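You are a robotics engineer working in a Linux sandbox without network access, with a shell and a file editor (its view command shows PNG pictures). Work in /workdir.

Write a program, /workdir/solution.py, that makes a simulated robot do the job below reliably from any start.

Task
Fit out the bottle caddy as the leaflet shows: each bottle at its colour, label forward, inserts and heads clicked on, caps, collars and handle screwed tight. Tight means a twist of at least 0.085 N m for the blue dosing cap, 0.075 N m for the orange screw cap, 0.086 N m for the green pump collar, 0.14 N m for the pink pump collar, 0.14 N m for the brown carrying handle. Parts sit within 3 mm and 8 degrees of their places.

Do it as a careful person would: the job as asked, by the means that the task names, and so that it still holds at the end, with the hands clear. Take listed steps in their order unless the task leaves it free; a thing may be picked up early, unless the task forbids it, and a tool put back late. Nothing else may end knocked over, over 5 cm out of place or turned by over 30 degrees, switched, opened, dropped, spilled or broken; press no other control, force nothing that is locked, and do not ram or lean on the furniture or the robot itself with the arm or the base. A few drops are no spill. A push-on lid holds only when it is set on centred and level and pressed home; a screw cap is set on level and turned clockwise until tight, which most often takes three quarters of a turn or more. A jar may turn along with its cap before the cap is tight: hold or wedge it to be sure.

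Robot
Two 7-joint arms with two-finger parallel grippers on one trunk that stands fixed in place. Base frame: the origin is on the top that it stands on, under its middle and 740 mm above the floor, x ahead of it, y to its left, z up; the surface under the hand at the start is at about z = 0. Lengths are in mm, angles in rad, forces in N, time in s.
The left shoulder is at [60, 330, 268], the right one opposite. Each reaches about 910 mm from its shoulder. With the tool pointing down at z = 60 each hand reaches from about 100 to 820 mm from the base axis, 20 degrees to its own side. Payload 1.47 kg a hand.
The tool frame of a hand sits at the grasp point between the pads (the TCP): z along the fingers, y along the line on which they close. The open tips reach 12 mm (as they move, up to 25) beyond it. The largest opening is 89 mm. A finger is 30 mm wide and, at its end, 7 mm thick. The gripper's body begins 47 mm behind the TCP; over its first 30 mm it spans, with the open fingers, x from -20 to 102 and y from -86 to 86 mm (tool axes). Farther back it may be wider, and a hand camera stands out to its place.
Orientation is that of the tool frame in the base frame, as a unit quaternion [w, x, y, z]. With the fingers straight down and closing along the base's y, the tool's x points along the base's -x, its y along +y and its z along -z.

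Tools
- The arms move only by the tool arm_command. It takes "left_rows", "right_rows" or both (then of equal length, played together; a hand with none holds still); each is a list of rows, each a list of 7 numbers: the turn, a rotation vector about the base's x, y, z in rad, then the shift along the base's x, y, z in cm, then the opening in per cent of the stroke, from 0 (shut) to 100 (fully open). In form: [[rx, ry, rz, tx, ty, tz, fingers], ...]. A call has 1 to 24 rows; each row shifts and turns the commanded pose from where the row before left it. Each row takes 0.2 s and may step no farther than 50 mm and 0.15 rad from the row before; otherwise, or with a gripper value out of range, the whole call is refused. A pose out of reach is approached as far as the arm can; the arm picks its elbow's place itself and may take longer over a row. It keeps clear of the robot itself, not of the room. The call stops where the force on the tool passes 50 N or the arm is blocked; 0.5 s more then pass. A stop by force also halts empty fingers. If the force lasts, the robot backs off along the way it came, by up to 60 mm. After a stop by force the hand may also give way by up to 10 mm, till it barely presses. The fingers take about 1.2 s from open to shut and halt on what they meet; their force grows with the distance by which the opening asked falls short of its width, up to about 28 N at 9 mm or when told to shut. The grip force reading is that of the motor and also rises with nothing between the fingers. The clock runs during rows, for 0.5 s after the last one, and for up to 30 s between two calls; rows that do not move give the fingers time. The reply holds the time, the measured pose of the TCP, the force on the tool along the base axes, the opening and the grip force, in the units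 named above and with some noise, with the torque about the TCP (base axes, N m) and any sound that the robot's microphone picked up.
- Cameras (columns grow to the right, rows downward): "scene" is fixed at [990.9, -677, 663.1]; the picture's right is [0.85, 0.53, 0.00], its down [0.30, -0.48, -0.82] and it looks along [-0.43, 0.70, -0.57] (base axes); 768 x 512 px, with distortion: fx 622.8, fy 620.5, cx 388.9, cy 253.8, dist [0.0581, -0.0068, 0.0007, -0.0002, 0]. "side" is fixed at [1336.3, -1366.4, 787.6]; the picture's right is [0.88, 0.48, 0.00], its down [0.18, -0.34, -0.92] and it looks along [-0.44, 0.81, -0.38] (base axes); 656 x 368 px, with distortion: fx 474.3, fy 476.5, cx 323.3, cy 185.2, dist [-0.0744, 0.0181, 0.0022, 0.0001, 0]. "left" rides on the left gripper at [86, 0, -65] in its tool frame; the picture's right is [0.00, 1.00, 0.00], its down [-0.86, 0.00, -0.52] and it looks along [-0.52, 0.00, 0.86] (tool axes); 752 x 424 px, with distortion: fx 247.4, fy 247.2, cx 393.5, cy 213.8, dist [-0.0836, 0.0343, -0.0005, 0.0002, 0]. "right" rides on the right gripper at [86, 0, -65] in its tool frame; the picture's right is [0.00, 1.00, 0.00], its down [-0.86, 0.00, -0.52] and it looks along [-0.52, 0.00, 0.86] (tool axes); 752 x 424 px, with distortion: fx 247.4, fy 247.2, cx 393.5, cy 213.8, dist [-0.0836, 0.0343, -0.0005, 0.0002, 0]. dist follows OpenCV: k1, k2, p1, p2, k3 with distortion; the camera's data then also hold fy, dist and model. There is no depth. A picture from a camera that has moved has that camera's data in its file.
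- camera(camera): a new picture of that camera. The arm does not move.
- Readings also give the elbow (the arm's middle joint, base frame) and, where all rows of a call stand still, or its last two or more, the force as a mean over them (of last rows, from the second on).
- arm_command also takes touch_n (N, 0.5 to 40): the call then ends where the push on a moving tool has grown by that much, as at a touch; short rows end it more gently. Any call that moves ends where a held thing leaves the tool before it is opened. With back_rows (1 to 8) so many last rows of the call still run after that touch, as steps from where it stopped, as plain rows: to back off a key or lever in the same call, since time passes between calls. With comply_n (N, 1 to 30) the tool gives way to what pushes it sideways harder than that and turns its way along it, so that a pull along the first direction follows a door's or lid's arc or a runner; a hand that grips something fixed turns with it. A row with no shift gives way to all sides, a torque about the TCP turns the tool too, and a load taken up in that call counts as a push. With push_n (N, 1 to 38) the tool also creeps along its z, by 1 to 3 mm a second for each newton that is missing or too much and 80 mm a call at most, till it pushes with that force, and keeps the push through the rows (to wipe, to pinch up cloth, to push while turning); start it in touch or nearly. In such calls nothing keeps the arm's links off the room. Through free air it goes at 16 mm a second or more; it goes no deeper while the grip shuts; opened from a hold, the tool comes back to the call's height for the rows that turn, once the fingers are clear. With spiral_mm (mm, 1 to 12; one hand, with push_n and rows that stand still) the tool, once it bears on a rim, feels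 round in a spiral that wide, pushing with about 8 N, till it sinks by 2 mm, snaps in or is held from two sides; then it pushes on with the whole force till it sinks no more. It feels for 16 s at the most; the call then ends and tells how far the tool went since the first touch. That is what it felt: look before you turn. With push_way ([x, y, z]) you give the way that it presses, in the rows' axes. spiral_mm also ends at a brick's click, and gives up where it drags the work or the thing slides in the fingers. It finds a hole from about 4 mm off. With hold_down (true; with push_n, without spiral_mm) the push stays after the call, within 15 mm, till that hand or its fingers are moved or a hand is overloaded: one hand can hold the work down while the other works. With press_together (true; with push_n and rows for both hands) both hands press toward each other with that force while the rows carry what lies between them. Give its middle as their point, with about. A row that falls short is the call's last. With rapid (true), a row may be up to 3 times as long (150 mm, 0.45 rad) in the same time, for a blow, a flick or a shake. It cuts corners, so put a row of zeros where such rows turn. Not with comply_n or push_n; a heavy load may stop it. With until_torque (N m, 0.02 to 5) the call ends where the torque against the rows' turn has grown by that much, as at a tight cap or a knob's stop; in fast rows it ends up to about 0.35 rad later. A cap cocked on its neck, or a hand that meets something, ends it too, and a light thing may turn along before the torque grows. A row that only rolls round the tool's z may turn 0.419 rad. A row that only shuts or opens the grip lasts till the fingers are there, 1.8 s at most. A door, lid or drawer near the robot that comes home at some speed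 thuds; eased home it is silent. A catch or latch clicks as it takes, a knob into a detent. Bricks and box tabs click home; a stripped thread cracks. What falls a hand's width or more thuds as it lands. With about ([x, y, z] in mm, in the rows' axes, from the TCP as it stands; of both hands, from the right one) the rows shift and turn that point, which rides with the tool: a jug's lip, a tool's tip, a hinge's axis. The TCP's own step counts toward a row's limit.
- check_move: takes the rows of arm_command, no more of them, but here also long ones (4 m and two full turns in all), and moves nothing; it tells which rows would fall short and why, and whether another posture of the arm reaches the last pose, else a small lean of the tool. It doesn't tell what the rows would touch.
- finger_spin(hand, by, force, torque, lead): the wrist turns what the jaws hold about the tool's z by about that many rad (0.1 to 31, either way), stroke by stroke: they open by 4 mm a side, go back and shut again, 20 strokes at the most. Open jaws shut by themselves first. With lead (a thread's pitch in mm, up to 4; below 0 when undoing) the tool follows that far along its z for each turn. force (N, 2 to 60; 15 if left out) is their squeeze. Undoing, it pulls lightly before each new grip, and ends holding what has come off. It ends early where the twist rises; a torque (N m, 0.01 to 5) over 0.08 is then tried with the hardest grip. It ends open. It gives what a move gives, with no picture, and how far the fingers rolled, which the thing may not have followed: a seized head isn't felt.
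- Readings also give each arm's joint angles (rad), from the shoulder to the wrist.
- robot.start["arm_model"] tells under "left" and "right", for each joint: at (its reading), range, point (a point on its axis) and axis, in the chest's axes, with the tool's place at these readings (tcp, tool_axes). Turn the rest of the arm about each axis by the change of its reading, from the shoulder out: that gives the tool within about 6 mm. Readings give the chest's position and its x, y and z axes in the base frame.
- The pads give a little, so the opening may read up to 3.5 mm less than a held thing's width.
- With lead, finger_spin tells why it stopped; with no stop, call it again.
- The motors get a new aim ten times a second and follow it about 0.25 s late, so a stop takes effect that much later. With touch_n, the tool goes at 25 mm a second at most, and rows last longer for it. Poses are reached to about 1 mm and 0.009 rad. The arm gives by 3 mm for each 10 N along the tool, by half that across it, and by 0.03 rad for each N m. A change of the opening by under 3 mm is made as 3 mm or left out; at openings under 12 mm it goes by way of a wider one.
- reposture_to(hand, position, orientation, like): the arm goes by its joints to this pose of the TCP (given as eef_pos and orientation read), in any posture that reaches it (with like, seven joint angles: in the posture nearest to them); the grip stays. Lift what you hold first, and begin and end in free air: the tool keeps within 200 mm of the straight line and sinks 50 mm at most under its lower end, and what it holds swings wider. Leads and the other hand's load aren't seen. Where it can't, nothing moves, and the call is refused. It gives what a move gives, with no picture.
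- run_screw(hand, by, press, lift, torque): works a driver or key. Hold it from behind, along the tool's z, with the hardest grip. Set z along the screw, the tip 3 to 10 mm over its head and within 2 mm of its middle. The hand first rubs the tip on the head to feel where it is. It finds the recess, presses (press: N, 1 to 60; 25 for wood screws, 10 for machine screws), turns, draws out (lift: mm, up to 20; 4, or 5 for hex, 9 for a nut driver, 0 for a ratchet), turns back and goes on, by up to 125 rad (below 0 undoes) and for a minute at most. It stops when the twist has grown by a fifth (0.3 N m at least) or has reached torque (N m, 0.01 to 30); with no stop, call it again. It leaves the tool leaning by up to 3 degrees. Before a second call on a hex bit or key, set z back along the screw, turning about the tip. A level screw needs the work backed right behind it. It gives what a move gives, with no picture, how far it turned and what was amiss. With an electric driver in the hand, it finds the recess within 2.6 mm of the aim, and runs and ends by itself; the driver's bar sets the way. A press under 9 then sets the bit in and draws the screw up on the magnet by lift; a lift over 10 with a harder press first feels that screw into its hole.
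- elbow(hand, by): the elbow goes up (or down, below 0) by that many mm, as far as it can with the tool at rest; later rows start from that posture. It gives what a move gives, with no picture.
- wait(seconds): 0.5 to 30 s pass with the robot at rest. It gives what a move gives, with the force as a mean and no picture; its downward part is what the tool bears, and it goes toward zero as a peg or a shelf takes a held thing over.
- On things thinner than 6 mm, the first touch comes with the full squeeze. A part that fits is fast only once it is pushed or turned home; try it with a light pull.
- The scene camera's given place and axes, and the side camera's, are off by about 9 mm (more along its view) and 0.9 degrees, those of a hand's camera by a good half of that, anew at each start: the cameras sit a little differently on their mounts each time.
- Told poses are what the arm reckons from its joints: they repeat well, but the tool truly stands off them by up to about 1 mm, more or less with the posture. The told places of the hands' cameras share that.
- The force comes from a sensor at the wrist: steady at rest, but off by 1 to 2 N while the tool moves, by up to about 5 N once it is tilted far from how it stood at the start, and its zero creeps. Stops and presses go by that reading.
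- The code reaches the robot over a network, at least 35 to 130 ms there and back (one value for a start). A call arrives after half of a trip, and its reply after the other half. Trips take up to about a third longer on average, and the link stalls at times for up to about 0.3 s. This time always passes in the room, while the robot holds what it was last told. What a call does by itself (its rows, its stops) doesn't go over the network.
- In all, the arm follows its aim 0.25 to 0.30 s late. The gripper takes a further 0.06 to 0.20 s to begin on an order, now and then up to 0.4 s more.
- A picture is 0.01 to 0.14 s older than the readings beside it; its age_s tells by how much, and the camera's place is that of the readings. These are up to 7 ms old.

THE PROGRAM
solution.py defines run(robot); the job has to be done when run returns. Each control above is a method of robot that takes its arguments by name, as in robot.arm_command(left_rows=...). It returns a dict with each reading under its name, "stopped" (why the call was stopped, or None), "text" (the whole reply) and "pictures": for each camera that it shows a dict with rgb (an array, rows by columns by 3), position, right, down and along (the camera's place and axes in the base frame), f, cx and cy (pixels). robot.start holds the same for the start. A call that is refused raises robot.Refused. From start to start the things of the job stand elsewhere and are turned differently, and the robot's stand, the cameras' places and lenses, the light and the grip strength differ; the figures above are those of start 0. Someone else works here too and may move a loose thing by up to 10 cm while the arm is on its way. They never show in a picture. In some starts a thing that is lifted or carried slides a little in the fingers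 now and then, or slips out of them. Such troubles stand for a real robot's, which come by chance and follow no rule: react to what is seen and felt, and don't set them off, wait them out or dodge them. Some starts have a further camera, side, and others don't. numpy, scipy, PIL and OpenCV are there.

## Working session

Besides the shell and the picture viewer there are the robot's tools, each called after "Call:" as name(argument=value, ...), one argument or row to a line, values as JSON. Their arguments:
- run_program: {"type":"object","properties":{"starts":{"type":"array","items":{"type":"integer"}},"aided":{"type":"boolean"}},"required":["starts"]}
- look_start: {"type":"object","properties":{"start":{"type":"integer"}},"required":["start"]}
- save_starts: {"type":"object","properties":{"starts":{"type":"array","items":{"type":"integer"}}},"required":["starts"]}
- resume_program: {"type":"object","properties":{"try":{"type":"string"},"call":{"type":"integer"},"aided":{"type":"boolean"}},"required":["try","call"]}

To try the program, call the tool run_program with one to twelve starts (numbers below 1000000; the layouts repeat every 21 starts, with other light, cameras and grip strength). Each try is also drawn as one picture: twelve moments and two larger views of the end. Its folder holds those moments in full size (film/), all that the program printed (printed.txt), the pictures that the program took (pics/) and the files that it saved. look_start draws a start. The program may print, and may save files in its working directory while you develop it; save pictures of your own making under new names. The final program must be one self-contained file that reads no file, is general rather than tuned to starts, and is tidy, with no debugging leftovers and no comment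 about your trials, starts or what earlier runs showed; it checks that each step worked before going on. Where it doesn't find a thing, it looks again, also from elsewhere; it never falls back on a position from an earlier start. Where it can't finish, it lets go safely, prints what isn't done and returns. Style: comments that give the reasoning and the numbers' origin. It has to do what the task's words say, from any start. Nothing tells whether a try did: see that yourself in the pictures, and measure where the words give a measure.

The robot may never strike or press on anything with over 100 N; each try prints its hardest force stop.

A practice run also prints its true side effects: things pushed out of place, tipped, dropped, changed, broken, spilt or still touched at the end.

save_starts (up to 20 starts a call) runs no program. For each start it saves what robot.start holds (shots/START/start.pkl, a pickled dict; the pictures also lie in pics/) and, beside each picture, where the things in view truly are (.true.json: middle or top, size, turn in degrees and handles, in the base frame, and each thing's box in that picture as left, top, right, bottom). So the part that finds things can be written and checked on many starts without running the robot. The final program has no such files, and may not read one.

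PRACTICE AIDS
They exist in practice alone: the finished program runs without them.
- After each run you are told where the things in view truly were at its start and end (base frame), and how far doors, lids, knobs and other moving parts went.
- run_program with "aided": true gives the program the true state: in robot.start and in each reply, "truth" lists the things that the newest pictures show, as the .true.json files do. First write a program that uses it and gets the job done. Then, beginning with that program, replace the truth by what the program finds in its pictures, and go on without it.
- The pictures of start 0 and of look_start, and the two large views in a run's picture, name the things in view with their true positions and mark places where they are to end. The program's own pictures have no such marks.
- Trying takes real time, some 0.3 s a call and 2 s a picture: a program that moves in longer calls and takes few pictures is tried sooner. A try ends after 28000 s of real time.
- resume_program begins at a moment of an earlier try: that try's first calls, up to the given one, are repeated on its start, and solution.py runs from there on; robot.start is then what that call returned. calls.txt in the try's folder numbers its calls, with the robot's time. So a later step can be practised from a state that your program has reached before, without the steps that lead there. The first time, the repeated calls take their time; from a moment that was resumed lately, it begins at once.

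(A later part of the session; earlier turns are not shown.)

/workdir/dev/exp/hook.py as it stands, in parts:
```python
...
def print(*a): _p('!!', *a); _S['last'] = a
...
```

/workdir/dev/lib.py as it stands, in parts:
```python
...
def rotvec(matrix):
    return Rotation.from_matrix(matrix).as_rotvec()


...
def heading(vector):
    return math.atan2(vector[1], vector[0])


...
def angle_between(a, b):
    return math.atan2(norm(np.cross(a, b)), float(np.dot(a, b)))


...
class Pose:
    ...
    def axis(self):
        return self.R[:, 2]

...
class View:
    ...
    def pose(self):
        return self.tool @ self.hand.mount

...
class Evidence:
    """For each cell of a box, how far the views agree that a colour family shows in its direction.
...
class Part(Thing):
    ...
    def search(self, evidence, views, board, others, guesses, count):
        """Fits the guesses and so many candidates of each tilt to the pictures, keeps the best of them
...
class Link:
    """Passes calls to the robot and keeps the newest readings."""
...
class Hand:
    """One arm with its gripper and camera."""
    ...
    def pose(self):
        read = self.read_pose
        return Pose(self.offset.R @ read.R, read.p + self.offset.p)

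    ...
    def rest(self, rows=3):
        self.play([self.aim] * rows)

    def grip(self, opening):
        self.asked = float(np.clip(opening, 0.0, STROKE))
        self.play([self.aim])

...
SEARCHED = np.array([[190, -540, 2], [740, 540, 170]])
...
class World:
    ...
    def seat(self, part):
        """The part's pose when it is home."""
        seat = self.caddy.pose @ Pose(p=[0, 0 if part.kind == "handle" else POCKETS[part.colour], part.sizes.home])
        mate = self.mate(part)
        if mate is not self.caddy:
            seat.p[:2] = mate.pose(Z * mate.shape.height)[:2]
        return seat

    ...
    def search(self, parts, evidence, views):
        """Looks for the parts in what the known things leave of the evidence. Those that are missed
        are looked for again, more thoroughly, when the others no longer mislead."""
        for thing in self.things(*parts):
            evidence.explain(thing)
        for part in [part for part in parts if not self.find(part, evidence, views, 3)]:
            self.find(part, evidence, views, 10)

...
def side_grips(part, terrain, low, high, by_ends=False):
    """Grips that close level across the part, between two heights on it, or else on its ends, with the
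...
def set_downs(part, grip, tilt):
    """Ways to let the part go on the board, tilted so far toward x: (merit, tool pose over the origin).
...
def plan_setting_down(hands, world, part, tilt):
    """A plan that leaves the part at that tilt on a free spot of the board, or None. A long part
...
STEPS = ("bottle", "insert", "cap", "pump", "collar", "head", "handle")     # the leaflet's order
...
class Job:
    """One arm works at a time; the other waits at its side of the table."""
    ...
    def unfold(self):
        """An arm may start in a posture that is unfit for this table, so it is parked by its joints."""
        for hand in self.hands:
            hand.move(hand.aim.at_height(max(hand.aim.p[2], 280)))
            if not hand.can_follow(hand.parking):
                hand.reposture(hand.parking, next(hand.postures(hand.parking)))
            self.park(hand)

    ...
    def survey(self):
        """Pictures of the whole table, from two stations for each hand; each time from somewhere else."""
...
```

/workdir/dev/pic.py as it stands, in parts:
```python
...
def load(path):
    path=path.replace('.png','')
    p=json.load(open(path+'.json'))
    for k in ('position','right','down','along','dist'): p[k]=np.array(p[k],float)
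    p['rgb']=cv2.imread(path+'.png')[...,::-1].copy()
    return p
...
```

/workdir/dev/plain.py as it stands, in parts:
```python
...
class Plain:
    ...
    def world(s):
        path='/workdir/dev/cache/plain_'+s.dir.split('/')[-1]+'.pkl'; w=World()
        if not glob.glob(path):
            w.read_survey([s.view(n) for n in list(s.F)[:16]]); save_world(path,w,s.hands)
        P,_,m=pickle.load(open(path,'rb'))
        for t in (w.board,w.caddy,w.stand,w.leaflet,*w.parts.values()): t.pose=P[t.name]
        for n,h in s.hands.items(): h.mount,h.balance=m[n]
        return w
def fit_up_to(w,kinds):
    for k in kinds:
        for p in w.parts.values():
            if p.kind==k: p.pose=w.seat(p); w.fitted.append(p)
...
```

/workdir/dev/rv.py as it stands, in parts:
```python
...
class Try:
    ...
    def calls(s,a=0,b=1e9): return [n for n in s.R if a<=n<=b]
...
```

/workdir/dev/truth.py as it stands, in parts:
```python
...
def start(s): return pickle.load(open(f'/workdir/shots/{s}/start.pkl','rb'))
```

```bash
cd /workdir; cat dev/fuzz.py; sed -n 1,200p dev/mock.py; nproc
```

```text
"""a part is dropped somewhere along its way: can it be planned from there?  fuzz.py first last"""
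import mock, io
from mock import *
def setup(seed):
    rng=np.random.default_rng(seed); n=int(rng.choice([k for k in range(21) if k!=18]))
    def edit(w):
        parts=sorted(w.parts.values(),key=lambda p:(STEPS.index(p.kind),rng.random())); k=int(rng.integers(len(parts))); p=parts[k]
        for q in parts[:k]: q.pose=w.seat(q); w.fitted.append(q)
        tilt=rng.choice({'bottle':[90,90,90,0],'cap':[0,90,90,180],'collar':[0,180,180,90],'head':[0,90,90,180],'insert':[0,70,70,120],'pump':[83],'handle':[86]}[p.kind])
        a,b=p.middle,w.seat(p).p; others=[*w.things(p),w.leaflet]
        while True:
            at=a+rng.random()*(b-a)+rng.normal(0,55,3)
            R=turn(Z*rng.uniform(0,2*PI))@turn(Y*np.radians(tilt))@turn(Z*(rng.integers(4)*PI/2 if p.kind=='bottle' else rng.uniform(-2,2)+PI))
            pose=Pose(R,flat(at)-flat(R@p.shape.middle)); pts=pose(p.shape.points); on=w.board.covers(pts,0)
            if 0<on.mean()<1 or not 200<at[0]<700 or abs(at[1])>500: continue
            pose=pose.shifted(Z*(8*on.all()-pts[:,2].min())); pts=pose(np.vstack([p.shape.points,p.shape.lattice(4)]))
            if min(o.distance(pts).min() for o in others)>0.5 and w.leaflet.pose.inverse()(pts)[:,0].min()>2: break
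        p.pose=pose; p.last_place=p.middle
        near=min(others,key=lambda o:o.distance(pts).min())
        info.update(part=p,text='%s t%d at %s %s, %.0f from %s, caddy %.0f'%(p.name,tilt,p.middle.round(),'board' if on.all() else 'table',near.distance(pts).min(),near.name,w.caddy.distance(pts).min()))
    return n,edit
info={}
def work(self):
    self.unfold(); self.world.read_survey(None); self.do(info['part'])
lib.Job.work=work
if __name__=='__main__':
    a=[int(x) for x in sys.argv[1:] if x!='-v']
    for seed in range(*a) if len(a)==2 else a:
        n,edit=setup(seed); out=io.StringIO()
        with contextlib.redirect_stdout(out): run_one(n,edit)
        out=out.getvalue(); print('BAD' if 'FAIL' in out else 'ok ',seed,info['text'],'|',out.replace('\n',' | ').replace('np.float64','')[:400],flush=True)
"""kinematic mock: checks planning and motion logic without perception"""
from off import *
import resource, traceback
class Refused(Exception): pass
class Robot:
    Refused=Refused
    def __init__(s,n):
        s.start=pickle.load(open(f'/workdir/shots/{n}/start.pkl','rb')); s.r={k:v for k,v in s.start.items() if k not in('pictures','arm_model')}
        s.K={h:Kinematics(s.start,h) for h in('left','right')}; s.P={}; s.J={}; s.t=0; s.width=0; s.turned=0; s.n=dict(repost=0,pics=0,calls=0); s.low={}; s.j1=9; s.j7=0
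        for h in s.K:
            w,x,y,z=s.r[h+'_orientation']; s.P[h]=Pose(Rotation.from_quat([x,y,z,w]).as_matrix(),s.r[h+'_eef_pos']); s.J[h]=np.array(s.r[h+'_joint angles'])
            s.start['pictures'][h]=s.pic(h)
    def pic(s,h):
        c=s.P[h]@NOMINAL_MOUNT; p=dict(s.start['pictures'][h]); p.update(position=c.p,right=c.R[:,0],down=c.R[:,1],along=c.R[:,2]); return p
    def reply(s,h,stopped=None,text=''):
        x,y,z,w=Rotation.from_matrix(s.P[h].R).as_quat(); s.n['calls']+=1
        s.r.update({h+'_orientation':[w,x,y,z],h+'_eef_pos':s.P[h].p,h+'_joint angles':s.J[h],'stopped':stopped,'text':text,'time':s.t}); return dict(s.r)
    def camera(s,camera): s.n['pics']+=1; r=s.reply(camera); r['pictures']={camera:s.pic(camera)}; return r
    def ik(s,h,P,J):
        J=s.K[h].solve(P,J,-9)
        assert J is not None,('unreachable',P.p); return J
    def reposture_to(s,hand,position,orientation,like):
        w,x,y,z=orientation; s.P[hand]=Pose(Rotation.from_quat([x,y,z,w]).as_matrix(),position); s.J[hand]=s.ik(hand,s.P[hand],np.array(like)-[.1,0,-.1,0,0,0,0]); s.n['repost']+=1; s.t+=2; return s.reply(hand)
    def arm_command(s,left_rows=None,right_rows=None,touch_n=None,until_torque=None,push_n=None,comply_n=None):
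        h='left' if left_rows else 'right'; hand=[x for x in job.hands if x.name==h][0]; W=job.world; s.t+=0.6
        assert 0<len(left_rows or right_rows)<=24
        for row in left_rows or right_rows:
            assert norm(row[:3])<=0.15 and norm(row[3:6])<=5 and 0<=row[6]<=100,row
            s.P[h]=s.P[h].turned(row[:3]).shifted(np.array(row[3:6])*10); s.J[h]=s.ik(h,s.P[h],s.J[h]); s.t+=max(0.2,norm(row[3:6])*0.4*bool(touch_n))
            s.r[h+'_opening']=max(row[6]*STROKE/100,s.width if row[6]==0 else 0); P=s.P[h]
            if W.leaflet.pose is not None:
                s.j1=min(s.j1,s.J[h][0]); s.j7=max(s.j7,abs(s.J[h][6]))
                if norm(row[:6])>1e-6:
                    pts=P(gripper_points(round(s.r[h+'_opening']))); 
                    for th in [*W.things(),W.leaflet]:
                        if norm(th.middle-P.p)<th.shape.radius+200 and th is not s.cur and not (s.cur and th in W.stack(s.cur)):
                            d=th.distance(pts).min()
                            if d<3: s.low[(s.cur and s.cur.name,th.name)]=min(d,s.low.get((s.cur and s.cur.name,th.name),9))
            if until_torque:
                s.turned-=row[2]; tw=max(0,s.turned-(50 if s.cur.kind=='handle' else 12))*0.3; old=s.r[h+'_torque'][2]
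                if tw-old>until_torque: s.r[h+'_torque']=[0,0,tw]; return s.reply(h,'as was asked')
            if touch_n and touch_n<5:
                L=hand.load
                if L is None or hand.hold is None: return s.reply(h,'as was asked')
                pose=P@hand.hold
                if norm(flat(pose.p-W.seat(L).p))<6 and pose.p[2]<W.seat(L).p[2]+{'insert':1.5,'cap':4,'collar':6,'head':1.5,'handle':9}.get(L.kind,0): s.turned=0; return s.reply(h,'as was asked')
                if P(hand.cloud())[:,2].min()<8: return s.reply(h,'as was asked')
        s.r[h+'_torque']=[0,0,max(0,s.turned-(50 if s.cur.kind=='handle' else 12))*0.3 if until_torque else 0]
        return s.reply(h,text='snap' if push_n else '')
    cur=None
lib.fit=lambda *a,**k:0.6
lib.agreement=lambda *a:0.6
lib.Part.find_front=lambda *a,**k:False
lib.press=lambda *a:True
lib.as_seen=lambda t,*a:t.shape
lib.Part.colour_share=lambda *a:1
lib.Evidence=lambda *a:None
lib.World.search=lambda *a:None
lib.World.review=lambda *a:None
opick=lib.pick
def pick2(world,part,plan):
    rb.width=plan.grip.width; rb.cur=part; tool=part.pose@plan.grip.tool
    if V or part.pose.tilt>0.14: notes.append('%s t%.0f %s tool%.0f>%.0f w%.0f room%.0f'%(part.name,np.degrees(part.pose.tilt),plan.hand.name[0],np.degrees(angle_between(tool.axis,-Z)),np.degrees(angle_between(plan.end.axis,-Z)),plan.grip.width,room(world.terrain(part),tool,plan.opening)))
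    opick(world,part,plan)
lib.pick=pick2
def run_one(n,edit=None):
    global job,rb,notes
    notes=[]; rb=Robot(n); job=lib.Job(rb); t=time.time()
    def read(self,views):
        P=pickle.load(open(f'/workdir/dev/cache/w{n}.pkl','rb'))[0]
        for th in (self.board,self.caddy,self.stand,self.leaflet,*self.parts.values()): th.pose=P[th.name]
        T=truth(n)
        for nm,p in self.parts.items():
            tr=T[NAMES[nm]]
            if p.pose is None: print('missing',nm); self.fitted.append(p); p.pose=Pose(p=[400,-800,0]); continue
            if 10<tr['tilt']<45:
                a=np.radians(tr['tilt']); p.pose=p.pose.turned(rotvec(swing(p.pose.axis,np.cos(a)*Z+np.sin(a)*unit(flat(p.pose.axis)))),p.middle)
        for p in self.parts.values():
            if p.pose is not None and p.kind not in('pump','handle'): p.refit([],[])
            if p.pose is not None:
                pts=p.pose(p.shape.corners); g=(pts[:,2]-8*self.board.covers(pts,0)).min()
                if g<4: p.pose=p.pose.shifted(-Z*g)
        if edit: edit(self)
    lib.World.read_survey=read
    lib.ATTEMPTS=int(__import__("os").environ.get("A",2))
    try: job.work()
    except Exception as e: print('FAIL',repr(e)); V and traceback.print_exc()
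    print(n,'t%.0f cpu%.0f'%(rb.t,time.time()-t),*rb.n.values(),'j1 %.2f j7 %.2f'%(rb.j1,rb.j7),{k:round(v,1) for k,v in rb.low.items()} or '','; '.join(notes),flush=True)
V='-v' in sys.argv
if __name__=='__main__':
    for n in map(int,[a for a in sys.argv[1:] if a!='-v']): run_one(n)
2
```

```bash
cd /workdir/dev; cat > t154.py <<'EOF'
from plain import *
r=Plain('041_start154'); w=r.world(); fit_up_to(w,STEPS[:5]); 
ph=w.parts['pink head']; ph.pose=w.seat(ph); w.fitted.append(ph)
p=w.parts['green head']; print('start',p.middle,np.degrees(p.pose.tilt))
class RB: pass
rb=RB(); rb.start=pickle.load(open('/workdir/shots/7/start.pkl','rb')); link=Link(rb); hands=[Hand(link,'right'),Hand(link,'left')]
L=[int(l.split()[0]) for l in open(r.dir+'/calls.txt') if l.split()[3]=='camera']
for a,b,mid in ((1039,1048,None),(1080,1089,None),(1120,1129,None),(1188,1197,None),(1228,1237,None)):
    views=r.views(a,b,40); middle=np.array([570,273,16.]); p.pose=None if a==1039 else p.pose; p.last_place=None
    box=middle+np.outer([-1,1],[1,1,1])*(p.shape.radius+40)
    w.search([p],Evidence(views,*np.maximum(box,SEARCHED[0])),views)
    print(a,p.middle,'tilt %.0f'%np.degrees(p.pose.tilt),'axis hd %.0f'%np.degrees(heading(p.pose.axis)),'nozzle',p.pose.R[:,0])
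    terrain=w.terrain(p)
    grips=side_grips(p,terrain,*p.sizes.waist)
    ways=[(g,m,t) for g in grips for m,t in set_downs(p,g,0.0)]
    pit=collections.Counter(round(np.degrees(angle_between((p.pose@g.tool).axis,-Z))*np.sign(-(p.pose@g.tool).axis@p.pose.axis)) for g in grips)
    print('  grips',len(grips),dict(pit),'ways',len(ways), 'widths',sorted({round(g.width) for g in grips}))
    t=time.time(); plan=plan_setting_down(hands,w,p,0.0); print('  plan',plan and (plan.hand.name,np.degrees(angle_between((p.pose@plan.grip.tool).axis,-Z))),time.time()-t)
EOF
python t154.py; python sheet.py 041_start154 1000 1420 8 235
```

```text
start [570.6  346.1    7.51] 91.471569436433
1039 [569.88 271.34  14.66] tilt 90 axis hd 151 nozzle [ 0.4   0.72 -0.57]
  grips 48 {-15: 4, 0: 40, 15: 4} ways 0 widths [16, 17, 19]
  plan None 0.08280587196350098
1080 [570.21 272.19  14.64] tilt 91 axis hd -58 nozzle [-0.77 -0.46 -0.44]
  grips 48 {-15: 4, 0: 40, 15: 4} ways 0 widths [16, 17, 19]
  plan None 0.08267951011657715
1120 [570.01 270.94  14.61] tilt 90 axis hd -60 nozzle [-0.76 -0.44 -0.48]
  grips 40 {0: 40} ways 0 widths [16, 19]
  plan None 0.0760643482208252
1188 [570.21 271.36  14.34] tilt 91 axis hd 150 nozzle [ 0.44  0.74 -0.51]
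  grips 40 {0: 40} ways 0 widths [16, 19]
  plan None 0.0759267807006836
1228 [570.4  271.96  14.47] tilt 91 axis hd 151 nozzle [ 0.41  0.72 -0.56]
  grips 40 {0: 40} ways 0 widths [16, 19]
  plan None 0.0765390396118164
64
```

```bash
cd /workdir/dev; cat > exp/survey_only.py <<'EOF'
_call = Link.call
def _logged(self, name, **a):
    r = _call(self, name, **a)
    h = a.get("hand") or a.get("camera") or ("left" if "left_rows" in a else "right")
    rows = a.get(h + "_rows", [])
    with open("log.txt", "a") as f:
        print(name, h, len(rows), r["time"], r[h + "_eef_pos"], r[h + "_orientation"], r[h + "_joint angles"], r[h + "_elbow"], r["stopped"], "|", r["text"][-400:].replace("\n", " / ") if name != "camera" else "", file=f)
    return r
Link.call = _logged
_move = Hand.move
def _m(self, *g, **k):
    try:
        _move(self, *g, **k)
    except Trouble as t:
        print(t, "goal", g[-1].p, "pose", self.pose.p, "rot", rotvec(self.pose.R @ g[-1].R.T))
        self.rest(3); print("after rest", self.pose.p, rotvec(self.pose.R @ g[-1].R.T))
        raise
Hand.move = _m
def _work(self):
    self.unfold(); self.survey()
Job.work = _work
EOF
python build.py exp/survey_only.py; cat build.py
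```

```text
"""build.py [experiment]: dev/src/*.py -> dev/lib.py and solution.py"""
import sys, glob
src=''.join(open(f).read().rstrip('\n')+'\n\n\n' for f in sorted(glob.glob('/workdir/dev/src/*.py'))).rstrip('\n')+'\n'
open('/workdir/dev/lib.py','w').write(src)
for extra in sys.argv[1:]: src+='\n\n'+open(extra).read()
open('/workdir/solution.py','w').write(src)
compile(src,'solution.py','exec')
```

Call:
run_program(
  starts=[153],
)

```text
start 153: the program crashed; ended at 24 s after 10 calls; force stops 0; side effects: none; picture: runs/043_start153/film.png
truly, at the start (base frame, mm): wooden bottle caddy middle [425.0, -70.0, 33.0], turned 90.0 degrees; blue bottle middle [385.0, -314.0, 58.0], turned -47.0 degrees; green bottle middle [500.0, -285.0, 58.0], turned 90.0 degrees; orange bottle middle [472.0, -416.0, 58.0], turned -111.0 degrees; pink bottle middle [342.0, -233.0, 58.0], turned 175.0 degrees; thin spray pump middle [400.0, 145.0, 71.0], turned 90.0 degrees; thick foam pump middle [604.0, 230.0, 20.0], turned 3.0 degrees; pale blue pour spout middle [507.0, -232.0, 19.0], turned 91.0 degrees; blue dosing cap middle [567.0, -457.0, 24.0], turned -69.0 degrees; pale orange dropper plug middle [524.0, -62.0, 17.0], turned 51.0 degrees; orange screw cap middle [590.0, -212.0, 22.0], turned 90.0 degrees; green pump collar middle [602.0, 65.0, 17.0], turned -14.0 degrees; green spray head middle [559.0, 227.0, 17.0], turned -40.0 degrees; pink pump collar middle [476.0, 165.0, 17.0], turned 118.0 degrees; pink foam head middle [483.0, 225.0, 17.0], turned -5.0 degrees; brown carrying handle middle [636.0, 14.0, 18.0], turned 67.0 degrees
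truly, at the end (base frame, mm): wooden bottle caddy middle [425.0, -70.0, 33.0], turned 90.0 degrees; blue bottle middle [385.0, -314.0, 58.0], turned -47.0 degrees; green bottle middle [500.0, -285.0, 58.0], turned 90.0 degrees; orange bottle middle [472.0, -416.0, 58.0], turned -111.0 degrees; pink bottle middle [342.0, -233.0, 58.0], turned 175.0 degrees; thin spray pump middle [400.0, 145.0, 71.0], turned 90.0 degrees; thick foam pump middle [604.0, 230.0, 20.0], turned 3.0 degrees; pale blue pour spout middle [507.0, -232.0, 19.0], turned 91.0 degrees; blue dosing cap middle [567.0, -457.0, 24.0], turned -69.0 degrees; pale orange dropper plug middle [524.0, -62.0, 17.0], turned 51.0 degrees; orange screw cap middle [590.0, -212.0, 22.0], turned 90.0 degrees; green pump collar middle [602.0, 65.0, 17.0], turned -14.0 degrees; green spray head middle [559.0, 227.0, 17.0], turned -40.0 degrees; pink pump collar middle [476.0, 165.0, 17.0], turned 118.0 degrees; pink foam head middle [483.0, 225.0, 17.0], turned -5.0 degrees; brown carrying handle middle [636.0, 14.0, 18.0], turned 67.0 degrees
Not done: blue bottle, green bottle, orange bottle, pink bottle, brown handle, blue cap, orange cap, pink collar, green collar, pink pump, green pump, pink head, green head, blue insert, orange insert.
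Traceback (most recent call last):
  File "solution.py", line 2293, in run
    job.work()
    ~~~~~~~~^^
  File "solution.py", line 2319, in _work
    self.unfold(); self.survey()
                   ~~~~~~~~~~~^^
  File "solution.py", line 2155, in survey
    views += look_round(hand, self.world.terrain(), aside + [490, hand.side * y, SURVEY_HEIGHT], 40)
             ~~~~~~~~~~^^^^^^^^^^^^^^^^^^^^^^^^^^^^^^^^^^^^^^^^^^^^^^^^^^^^^^^^^^^^^^^^^^^^^^^^^^^^^
  File "solution.py", line 1806, in look_round
    return look_from(hand, terrain, [Pose(pointing_down(side), centre + offset * toward(side)) for side in sides])
  File "solution.py", line 1787, in look_from
    views.append(hand.look())
                 ~~~~~~~~~^^
  File "solution.py", line 1072, in look
    picture = self.link.call("camera", camera=self.name)["pictures"][self.name]
              ~~~~~~~~~~~~~~^^^^^^^^^^^^^^^^^^^^^^^^^^^^
  File "solution.py", line 2306, in _logged
    print(name, h, len(rows), r["time"], r[h + "_eef_pos"], r[h + "_orientation"], r[h + "_joint angles"], r[h + "_elbow"], r["stopped"], "|", r["text"][-400:].replace("\n", " / ") if name != "camera" else "", file=f)
                              ~^^^^^^^^
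KeyError: 'time'
```

```bash
cd /workdir/dev; sed -i 's/    r = _call(self, name, \*\*a)/    r0 = _call(self, name, **a); r = self.readings/; s/^    return r$/    return r0/' exp/survey_only.py; python build.py exp/survey_only.py; cat ../runs/043_start153/log.txt
```

```text
arm_command right 1 0.9 [410.4, -214.5, 281.6] [0.0, 0.001, 1.0, 0.0] [1.368, -0.607, -0.834, 2.231, -0.447, 1.368, -2.412] [70.1, -473.0, 529.0] None |  0.001, 1.0, 0.0] / right_force: [-0.5, -0.1, -0.1] / right_torque: [0.02, -0.07, -0.01] / right_opening: 88.8 / right_finger_force: 0.1 / right_joint angles: [1.368, -0.607, -0.834, 2.231, -0.447, 1.368, -2.412] / right_elbow: [70.1, -473.0, 529.0] / right joints allow a turn about the tool's z of: [5.934, -1.396] / chest position: [0.1, 0.1, 268.0] / chest axes: [[1.0, 0.0, 0.0], [0.0, 1.0, 0.0], [0.0, 0.0, 1.0]]
arm_command right 23 6.3 [411.8, -449.7, 282.3] [-0.003, 1.0, -0.001, 0.0] [0.456, -0.469, -0.654, 2.232, -0.284, 1.304, -0.065] [-12.0, -401.0, 548.0] None | 3, 1.0, -0.001, 0.0] / right_force: [-0.3, 0.3, 0.1] / right_torque: [-0.03, -0.04, 0.0] / right_opening: 88.8 / right_finger_force: 0.0 / right_joint angles: [0.456, -0.469, -0.654, 2.232, -0.284, 1.304, -0.065] / right_elbow: [-12.0, -401.0, 548.0] / right joints allow a turn about the tool's z of: [3.316, -3.84] / chest position: [0.1, 0.1, 268.0] / chest axes: [[1.0, 0.0, 0.0], [0.0, 1.0, 0.0], [0.0, 0.0, 1.0]]
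arm_command left 1 7.1 [425.2, 181.8, 280.2] [0.0, 0.0, 1.0, 0.0] [0.674, -0.293, -0.255, 2.182, -0.077, 1.244, -2.688] [40.0, 363.0, 562.9] None | 003, 1.0, 0.0, 0.0] / right_force: [-0.3, 0.2, 0.1] / right_torque: [-0.02, -0.04, -0.01] / right_opening: 88.8 / right_finger_force: 0.0 / right_joint angles: [0.456, -0.468, -0.656, 2.231, -0.284, 1.304, -0.07] / right_elbow: [-11.1, -400.8, 547.9] / left joints allow a turn about the tool's z of: [0.349, -5.934] / chest position: [0.1, 0.1, 268.0] / chest axes: [[1.0, 0.0, 0.0], [0.0, 1.0, 0.0], [0.0, 0.0, 1.0]]
reposture_to left 0 10.9 [410.8, 450.2, 279.4] [0.001, 1.0, -0.001, 0.003] [0.555, -0.518, -0.73, 2.243, -0.346, 1.311, -0.016] [-15.9, 418.1, 542.0] None |  / right_eef_pos: [412.0, -450.2, 282.3] / right_orientation: [-0.003, 1.0, 0.001, 0.0] / right_force: [-0.3, 0.1, 0.0] / right_torque: [-0.02, -0.05, -0.01] / right_opening: 88.8 / right_finger_force: 0.1 / right_joint angles: [0.456, -0.469, -0.656, 2.231, -0.284, 1.304, -0.07] / right_elbow: [-11.1, -400.8, 547.9] / chest position: [0.1, 0.1, 268.0] / chest axes: [[1.0, 0.0, 0.0], [0.0, 1.0, 0.0], [0.0, 0.0, 1.0]]
arm_command left 1 11.8 [410.3, 449.0, 280.6] [-0.002, 1.0, -0.001, -0.001] [0.557, -0.513, -0.724, 2.239, -0.346, 1.319, -0.012] [-15.0, 417.0, 543.0] None | 3, 1.0, 0.001, 0.0] / right_force: [-0.2, 0.1, -0.1] / right_torque: [-0.01, -0.04, -0.01] / right_opening: 88.8 / right_finger_force: 0.1 / right_joint angles: [0.456, -0.469, -0.656, 2.231, -0.284, 1.304, -0.07] / right_elbow: [-11.1, -400.8, 547.9] / left joints allow a turn about the tool's z of: [3.84, -3.316] / chest position: [0.1, 0.1, 268.0] / chest axes: [[1.0, 0.0, 0.0], [0.0, 1.0, 0.0], [0.0, 0.0, 1.0]]
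arm_command right 1 12.6 [412.0, -450.3, 282.3] [-0.003, 1.0, 0.001, 0.0] [0.456, -0.469, -0.656, 2.231, -0.284, 1.304, -0.07] [-11.1, -400.8, 547.9] None | .3, 0.1, 0.0] / right_mean force: [-0.27, 0.15, 0.01] / right_torque: [-0.02, -0.05, 0.0] / right_opening: 88.8 / right_finger_force: 0.1 / right_joint angles: [0.456, -0.469, -0.656, 2.231, -0.284, 1.304, -0.07] / right_elbow: [-11.1, -400.8, 547.9] / right joints allow a turn about the tool's z of: [3.316, -3.84] / chest position: [0.1, 0.1, 268.0] / chest axes: [[1.0, 0.0, 0.0], [0.0, 1.0, 0.0], [0.0, 0.0, 1.0]]
arm_command right 22 17.7 [453.7, -112.9, 231.5] [0.002, 0.146, 0.989, -0.001] [1.175, -0.086, -0.653, 2.107, -0.061, 1.103, -2.297] [96.1, -327.0, 564.0] None | .146, 0.989, -0.001] / right_force: [-0.1, -0.3, 0.0] / right_torque: [0.04, -0.01, 0.0] / right_opening: 88.8 / right_finger_force: 0.1 / right_joint angles: [1.175, -0.086, -0.653, 2.107, -0.061, 1.103, -2.297] / right_elbow: [96.1, -327.0, 564.0] / right joints allow a turn about the tool's z of: [5.236, -0.698] / chest position: [0.1, 0.1, 268.0] / chest axes: [[1.0, 0.0, 0.0], [0.0, 1.0, 0.0], [0.0, 0.0, 1.0]]
arm_command right 1 18.5 [453.7, -113.2, 231.6] [0.001, 0.148, 0.989, 0.0] [1.175, -0.087, -0.653, 2.107, -0.061, 1.103, -2.293] [96.1, -327.0, 564.0] None |  -0.1, -0.1] / right_mean force: [-0.09, -0.2, -0.04] / right_torque: [0.01, -0.01, 0.0] / right_opening: 88.8 / right_finger_force: 0.0 / right_joint angles: [1.175, -0.087, -0.653, 2.107, -0.061, 1.103, -2.293] / right_elbow: [96.1, -327.0, 564.0] / right joints allow a turn about the tool's z of: [5.236, -0.698] / chest position: [0.1, 0.1, 268.0] / chest axes: [[1.0, 0.0, 0.0], [0.0, 1.0, 0.0], [0.0, 0.0, 1.0]]
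arm_command right 22 23.7 [411.5, -450.4, 282.3] [0.0, 1.0, -0.002, 0.003] [0.436, -0.473, -0.639, 2.241, -0.286, 1.295, -0.066] [-14.0, -398.8, 548.0] None | , 1.0, -0.002, 0.003] / right_force: [0.0, 0.1, -0.2] / right_torque: [-0.01, 0.01, 0.0] / right_opening: 88.8 / right_finger_force: 0.1 / right_joint angles: [0.436, -0.473, -0.639, 2.241, -0.286, 1.295, -0.066] / right_elbow: [-14.0, -398.8, 548.0] / right joints allow a turn about the tool's z of: [3.316, -3.84] / chest position: [0.1, 0.1, 268.0] / chest axes: [[1.0, 0.0, 0.0], [0.0, 1.0, 0.0], [0.0, 0.0, 1.0]]
```

Call:
run_program(
  starts=[153],
)

```text
start 153: the program ran to its end; ended at 30 s after 15 calls; force stops 0; side effects: none; picture: runs/044_start153/film.png
truly, at the start (base frame, mm): wooden bottle caddy middle [425.0, -70.0, 33.0], turned 90.0 degrees; blue bottle middle [385.0, -314.0, 58.0], turned -47.0 degrees; green bottle middle [500.0, -285.0, 58.0], turned 90.0 degrees; orange bottle middle [472.0, -416.0, 58.0], turned -111.0 degrees; pink bottle middle [342.0, -233.0, 58.0], turned 175.0 degrees; thin spray pump middle [400.0, 145.0, 71.0], turned 90.0 degrees; thick foam pump middle [604.0, 230.0, 20.0], turned 3.0 degrees; pale blue pour spout middle [507.0, -232.0, 19.0], turned 91.0 degrees; blue dosing cap middle [567.0, -457.0, 24.0], turned -69.0 degrees; pale orange dropper plug middle [524.0, -62.0, 17.0], turned 51.0 degrees; orange screw cap middle [590.0, -212.0, 22.0], turned 90.0 degrees; green pump collar middle [602.0, 65.0, 17.0], turned -14.0 degrees; green spray head middle [559.0, 227.0, 17.0], turned -40.0 degrees; pink pump collar middle [476.0, 165.0, 17.0], turned 118.0 degrees; pink foam head middle [483.0, 225.0, 17.0], turned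 -5.0 degrees; brown carrying handle middle [636.0, 14.0, 18.0], turned 67.0 degrees
truly, at the end (base frame, mm): wooden bottle caddy middle [425.0, -70.0, 33.0], turned 90.0 degrees; blue bottle middle [385.0, -314.0, 58.0], turned -47.0 degrees; green bottle middle [500.0, -285.0, 58.0], turned 90.0 degrees; orange bottle middle [472.0, -416.0, 58.0], turned -111.0 degrees; pink bottle middle [342.0, -233.0, 58.0], turned 175.0 degrees; thin spray pump middle [400.0, 145.0, 71.0], turned 90.0 degrees; thick foam pump middle [604.0, 230.0, 20.0], turned 3.0 degrees; pale blue pour spout middle [507.0, -232.0, 19.0], turned 91.0 degrees; blue dosing cap middle [567.0, -457.0, 24.0], turned -69.0 degrees; pale orange dropper plug middle [524.0, -62.0, 17.0], turned 51.0 degrees; orange screw cap middle [590.0, -212.0, 22.0], turned 90.0 degrees; green pump collar middle [602.0, 65.0, 17.0], turned -14.0 degrees; green spray head middle [559.0, 227.0, 17.0], turned -40.0 degrees; pink pump collar middle [476.0, 165.0, 17.0], turned 118.0 degrees; pink foam head middle [483.0, 225.0, 17.0], turned -5.0 degrees; brown carrying handle middle [636.0, 14.0, 18.0], turned 67.0 degrees
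the right arm fell short of its aim goal [ 527.50216568 -138.91357501  230.        ] pose [ 531.1392488  -136.58731587  230.06759947] rot [-0.0010141   0.00055858 -0.00316018]
after rest [ 531.2392488  -136.78731587  230.26759947] [ 0.0009546   0.00020573 -0.00119278]
Giving up: the right arm fell short of its aim.
Not done: blue bottle, green bottle, orange bottle, pink bottle, brown handle, blue cap, orange cap, pink collar, green collar, pink pump, green pump, pink head, green head, blue insert, orange insert.
```

```bash
cd /workdir; cut -d'|' -f1 runs/044_start153/log.txt; grep -c . runs/044_start153/log.txt; grep -n "\.aim\b" dev/src/*.py | grep -v "^dev/src/30" | wc -l
```

```text
arm_command right 1 1.0 [410.4, -214.5, 281.6] [0.0, 0.001, 1.0, 0.0] [1.368, -0.607, -0.834, 2.231, -0.447, 1.368, -2.412] [70.1, -473.0, 529.0] None 
arm_command right 23 6.3 [412.3, -450.2, 281.8] [-0.001, 1.0, -0.003, 0.002] [0.443, -0.468, -0.646, 2.236, -0.284, 1.297, -0.065] [-12.0, -399.0, 548.0] None 
arm_command left 1 7.1 [425.8, 181.5, 280.4] [0.0, 0.0, 1.0, 0.0] [0.674, -0.291, -0.255, 2.178, -0.077, 1.244, -2.69] [41.0, 362.0, 562.9] None 
reposture_to left 0 10.9 [410.1, 450.4, 279.9] [0.0, 1.0, 0.001, 0.003] [0.55, -0.518, -0.724, 2.244, -0.347, 1.311, -0.012] [-15.9, 417.9, 542.0] None 
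arm_command left 1 11.8 [411.2, 449.7, 279.8] [0.0, 1.0, 0.0, -0.004] [0.557, -0.501, -0.73, 2.232, -0.337, 1.321, -0.017] [-12.1, 416.0, 543.8] None 
arm_command right 1 12.6 [412.2, -450.2, 281.8] [-0.001, 1.0, -0.001, 0.002] [0.445, -0.468, -0.646, 2.238, -0.284, 1.297, -0.066] [-12.0, -399.0, 548.0] None 
arm_command right 22 17.7 [454.4, -113.1, 232.7] [0.004, 0.148, 0.989, 0.0] [1.213, -0.093, -0.688, 2.108, -0.07, 1.101, -2.288] [96.0, -328.9, 564.2] None 
arm_command right 1 18.5 [454.2, -113.4, 232.7] [0.003, 0.149, 0.989, 0.001] [1.213, -0.093, -0.688, 2.108, -0.07, 1.1, -2.286] [96.0, -328.9, 564.2] None 
camera right 0 18.5 [454.2, -113.4, 232.7] [0.003, 0.149, 0.989, 0.001] [1.213, -0.093, -0.688, 2.108, -0.07, 1.1, -2.286] [96.0, -328.9, 564.2] None 
arm_command right 12 21.7 [505.0, -87.1, 232.1] [-0.001, 0.813, 0.583, -0.001] [1.225, 0.168, -0.775, 1.88, 0.131, 1.147, -0.841] [124.0, -262.0, 550.9] None 
arm_command right 1 22.5 [505.0, -87.0, 232.1] [-0.001, 0.813, 0.583, -0.001] [1.225, 0.168, -0.773, 1.88, 0.131, 1.147, -0.841] [124.0, -262.0, 550.9] None 
camera right 0 22.5 [505.0, -87.0, 232.1] [-0.001, 0.813, 0.583, -0.001] [1.225, 0.168, -0.773, 1.88, 0.131, 1.147, -0.841] [124.0, -262.0, 550.9] None 
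arm_command right 12 25.6 [529.8, -139.0, 231.8] [0.001, 0.984, -0.179, 0.0] [1.285, 0.208, -0.969, 1.878, 0.187, 1.154, 0.609] [127.0, -255.8, 549.0] None 
arm_command right 3 26.9 [529.9, -139.2, 232.0] [0.0, 0.984, -0.178, 0.0] [1.286, 0.206, -0.969, 1.88, 0.185, 1.152, 0.607] [127.3, -257.0, 548.8] None 
arm_command right 12 29.9 [408.3, -451.9, 281.4] [-0.001, 1.0, 0.001, 0.001] [0.866, -0.714, -0.918, 2.218, -0.552, 1.429, 0.169] [-16.9, -484.9, 510.1] None 
15
21
```

```bash
cd /workdir; cat dev/src/00_geometry.py | sed -n 1,135p; ls runs/044_start153/pics; for f in runs/044_start153/pics/*right.json; do cat $f | head -c 500; echo; done
```

```text
"""Fit out the bottle caddy: bottles, inserts, caps, pumps, collars, heads, handle.

Lengths are in mm, angles in rad, forces in N. Everything is found with the two hand cameras by
fitting solid models of the parts to the pictures; each part is looked at again just before it is
gripped, in the fingers, and after it is fitted.
"""
import collections
import contextlib
import copy
import functools
import itertools
import math

import cv2
import numpy as np
from scipy import ndimage
from scipy.spatial import ConvexHull
from scipy.spatial.transform import Rotation

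# ---------------------------------------------------------------------------------------------
# Geometry
# ---------------------------------------------------------------------------------------------

PI = math.pi
X, Y, Z = np.eye(3)


class Trouble(Exception):
    """A step did not work out; the caller may look again and try anew."""


class Refusal(Trouble):
    """The robot has turned a call down, and nothing has moved."""


def turn(rotvec):
    return Rotation.from_rotvec(np.array(rotvec, float)).as_matrix()


def rotvec(matrix):
    return Rotation.from_matrix(matrix).as_rotvec()


def wrap(angle):
    return (angle + PI) % (2 * PI) - PI


def norm(vector):
    return float(np.linalg.norm(vector))


def unit(vector):
    return np.asarray(vector, float) / max(norm(vector), 1e-9)


def flat(vector):
    return np.array([vector[0], vector[1], 0.0])


def heading(vector):
    return math.atan2(vector[1], vector[0])


def toward(angle):
    return np.array([math.cos(angle), math.sin(angle), 0.0])


def angle_between(a, b):
    return math.atan2(norm(np.cross(a, b)), float(np.dot(a, b)))


def swing(a, b):
    """The shortest rotation that takes direction a to direction b."""
    axis = np.cross(a, b)
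    if norm(axis) < 1e-9:
        axis = np.cross(a, X if abs(a[0]) < 0.9 else Y)
    return turn(unit(axis) * angle_between(a, b))


def smoothstep(value, low, high):
    return np.clip((value - low) / (high - low), 0.0, 1.0)


class Pose:
    """A rigid placement: rotation R (its columns are the axes) and position p."""

    def __init__(self, R=None, p=(0, 0, 0)):
        self.R = np.eye(3) if R is None else np.asarray(R, float)
        self.p = np.array(p, float)

    def __matmul__(self, other):
        return Pose(self.R @ other.R, self.R @ other.p + self.p)

    def __call__(self, points):
        return np.asarray(points, float) @ self.R.T + self.p

    def inverse(self):
        return Pose(self.R.T, -self.R.T @ self.p)

    def shifted(self, by):
        return Pose(self.R, self.p + by)

    def turned(self, by, about=None):
        about = self.p if about is None else about
        return Pose(turn(by) @ self.R, turn(by) @ (self.p - about) + about)

    def spun(self, angle):
        """Turned about its own z."""
        return self @ Pose(turn(Z * angle))

    def at_height(self, z):
        return Pose(self.R, [*self.p[:2], z])

    @property
    def axis(self):
        return self.R[:, 2]

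    @property
    def tilt(self):
        return angle_between(self.axis, Z)


def pointing_down(camera_heading):
    """Tool axes with the fingers straight down and the camera (tool x) on that side."""
    x = toward(camera_heading)
    return np.column_stack([x, np.cross(-Z, x), -Z])


def tool_axes(fingers, camera_side):
    """Tool axes from the direction of the fingers and, roughly, the side of the camera."""
    z = unit(fingers)
    y = unit(np.cross(z, camera_side))
    return np.column_stack([np.cross(y, z), y, z])
000_left.json
000_left.png
000_right.json
000_right.png
000_scene.json
000_scene.png
000_side.json
000_side.png
012_right.json
012_right.png
015_right.json
015_right.png
{"position": [321.8, -214.8, 341.6], "right": [-0.0003, 1.0, 0.0001], "down": [0.8561, 0.0001, 0.5169], "along": [0.5169, 0.0002, -0.8561], "f": 247.4, "cx": 393.5, "cy": 213.8, "fy": 247.2, "dist": [-0.0836, 0.0343, -0.0005, 0.0002, 0], "model": "radial", "age_s": 0.038}
{"position": [368.8, -87.6, 295.3], "right": [0.2929, 0.9561, 0.0026], "down": [0.8155, -0.2512, 0.5215], "along": [0.4993, -0.1506, -0.8533], "f": 247.4, "cx": 393.5, "cy": 213.8, "fy": 247.2, "dist": [-0.0836, 0.0343, -0.0005, 0.0002, 0], "model": "radial", "age_s": 0.045}
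{"position": [534.1, -2.9, 295.4], "right": [0.9476, -0.3194, -0.0033], "down": [-0.2719, -0.8119, 0.5167], "along": [-0.1677, -0.4887, -0.8562], "f": 247.4, "cx": 393.5, "cy": 213.8, "fy": 247.2, "dist": [-0.0836, 0.0343, -0.0005, 0.0002, 0], "model": "radial", "age_s": 0.038}
```

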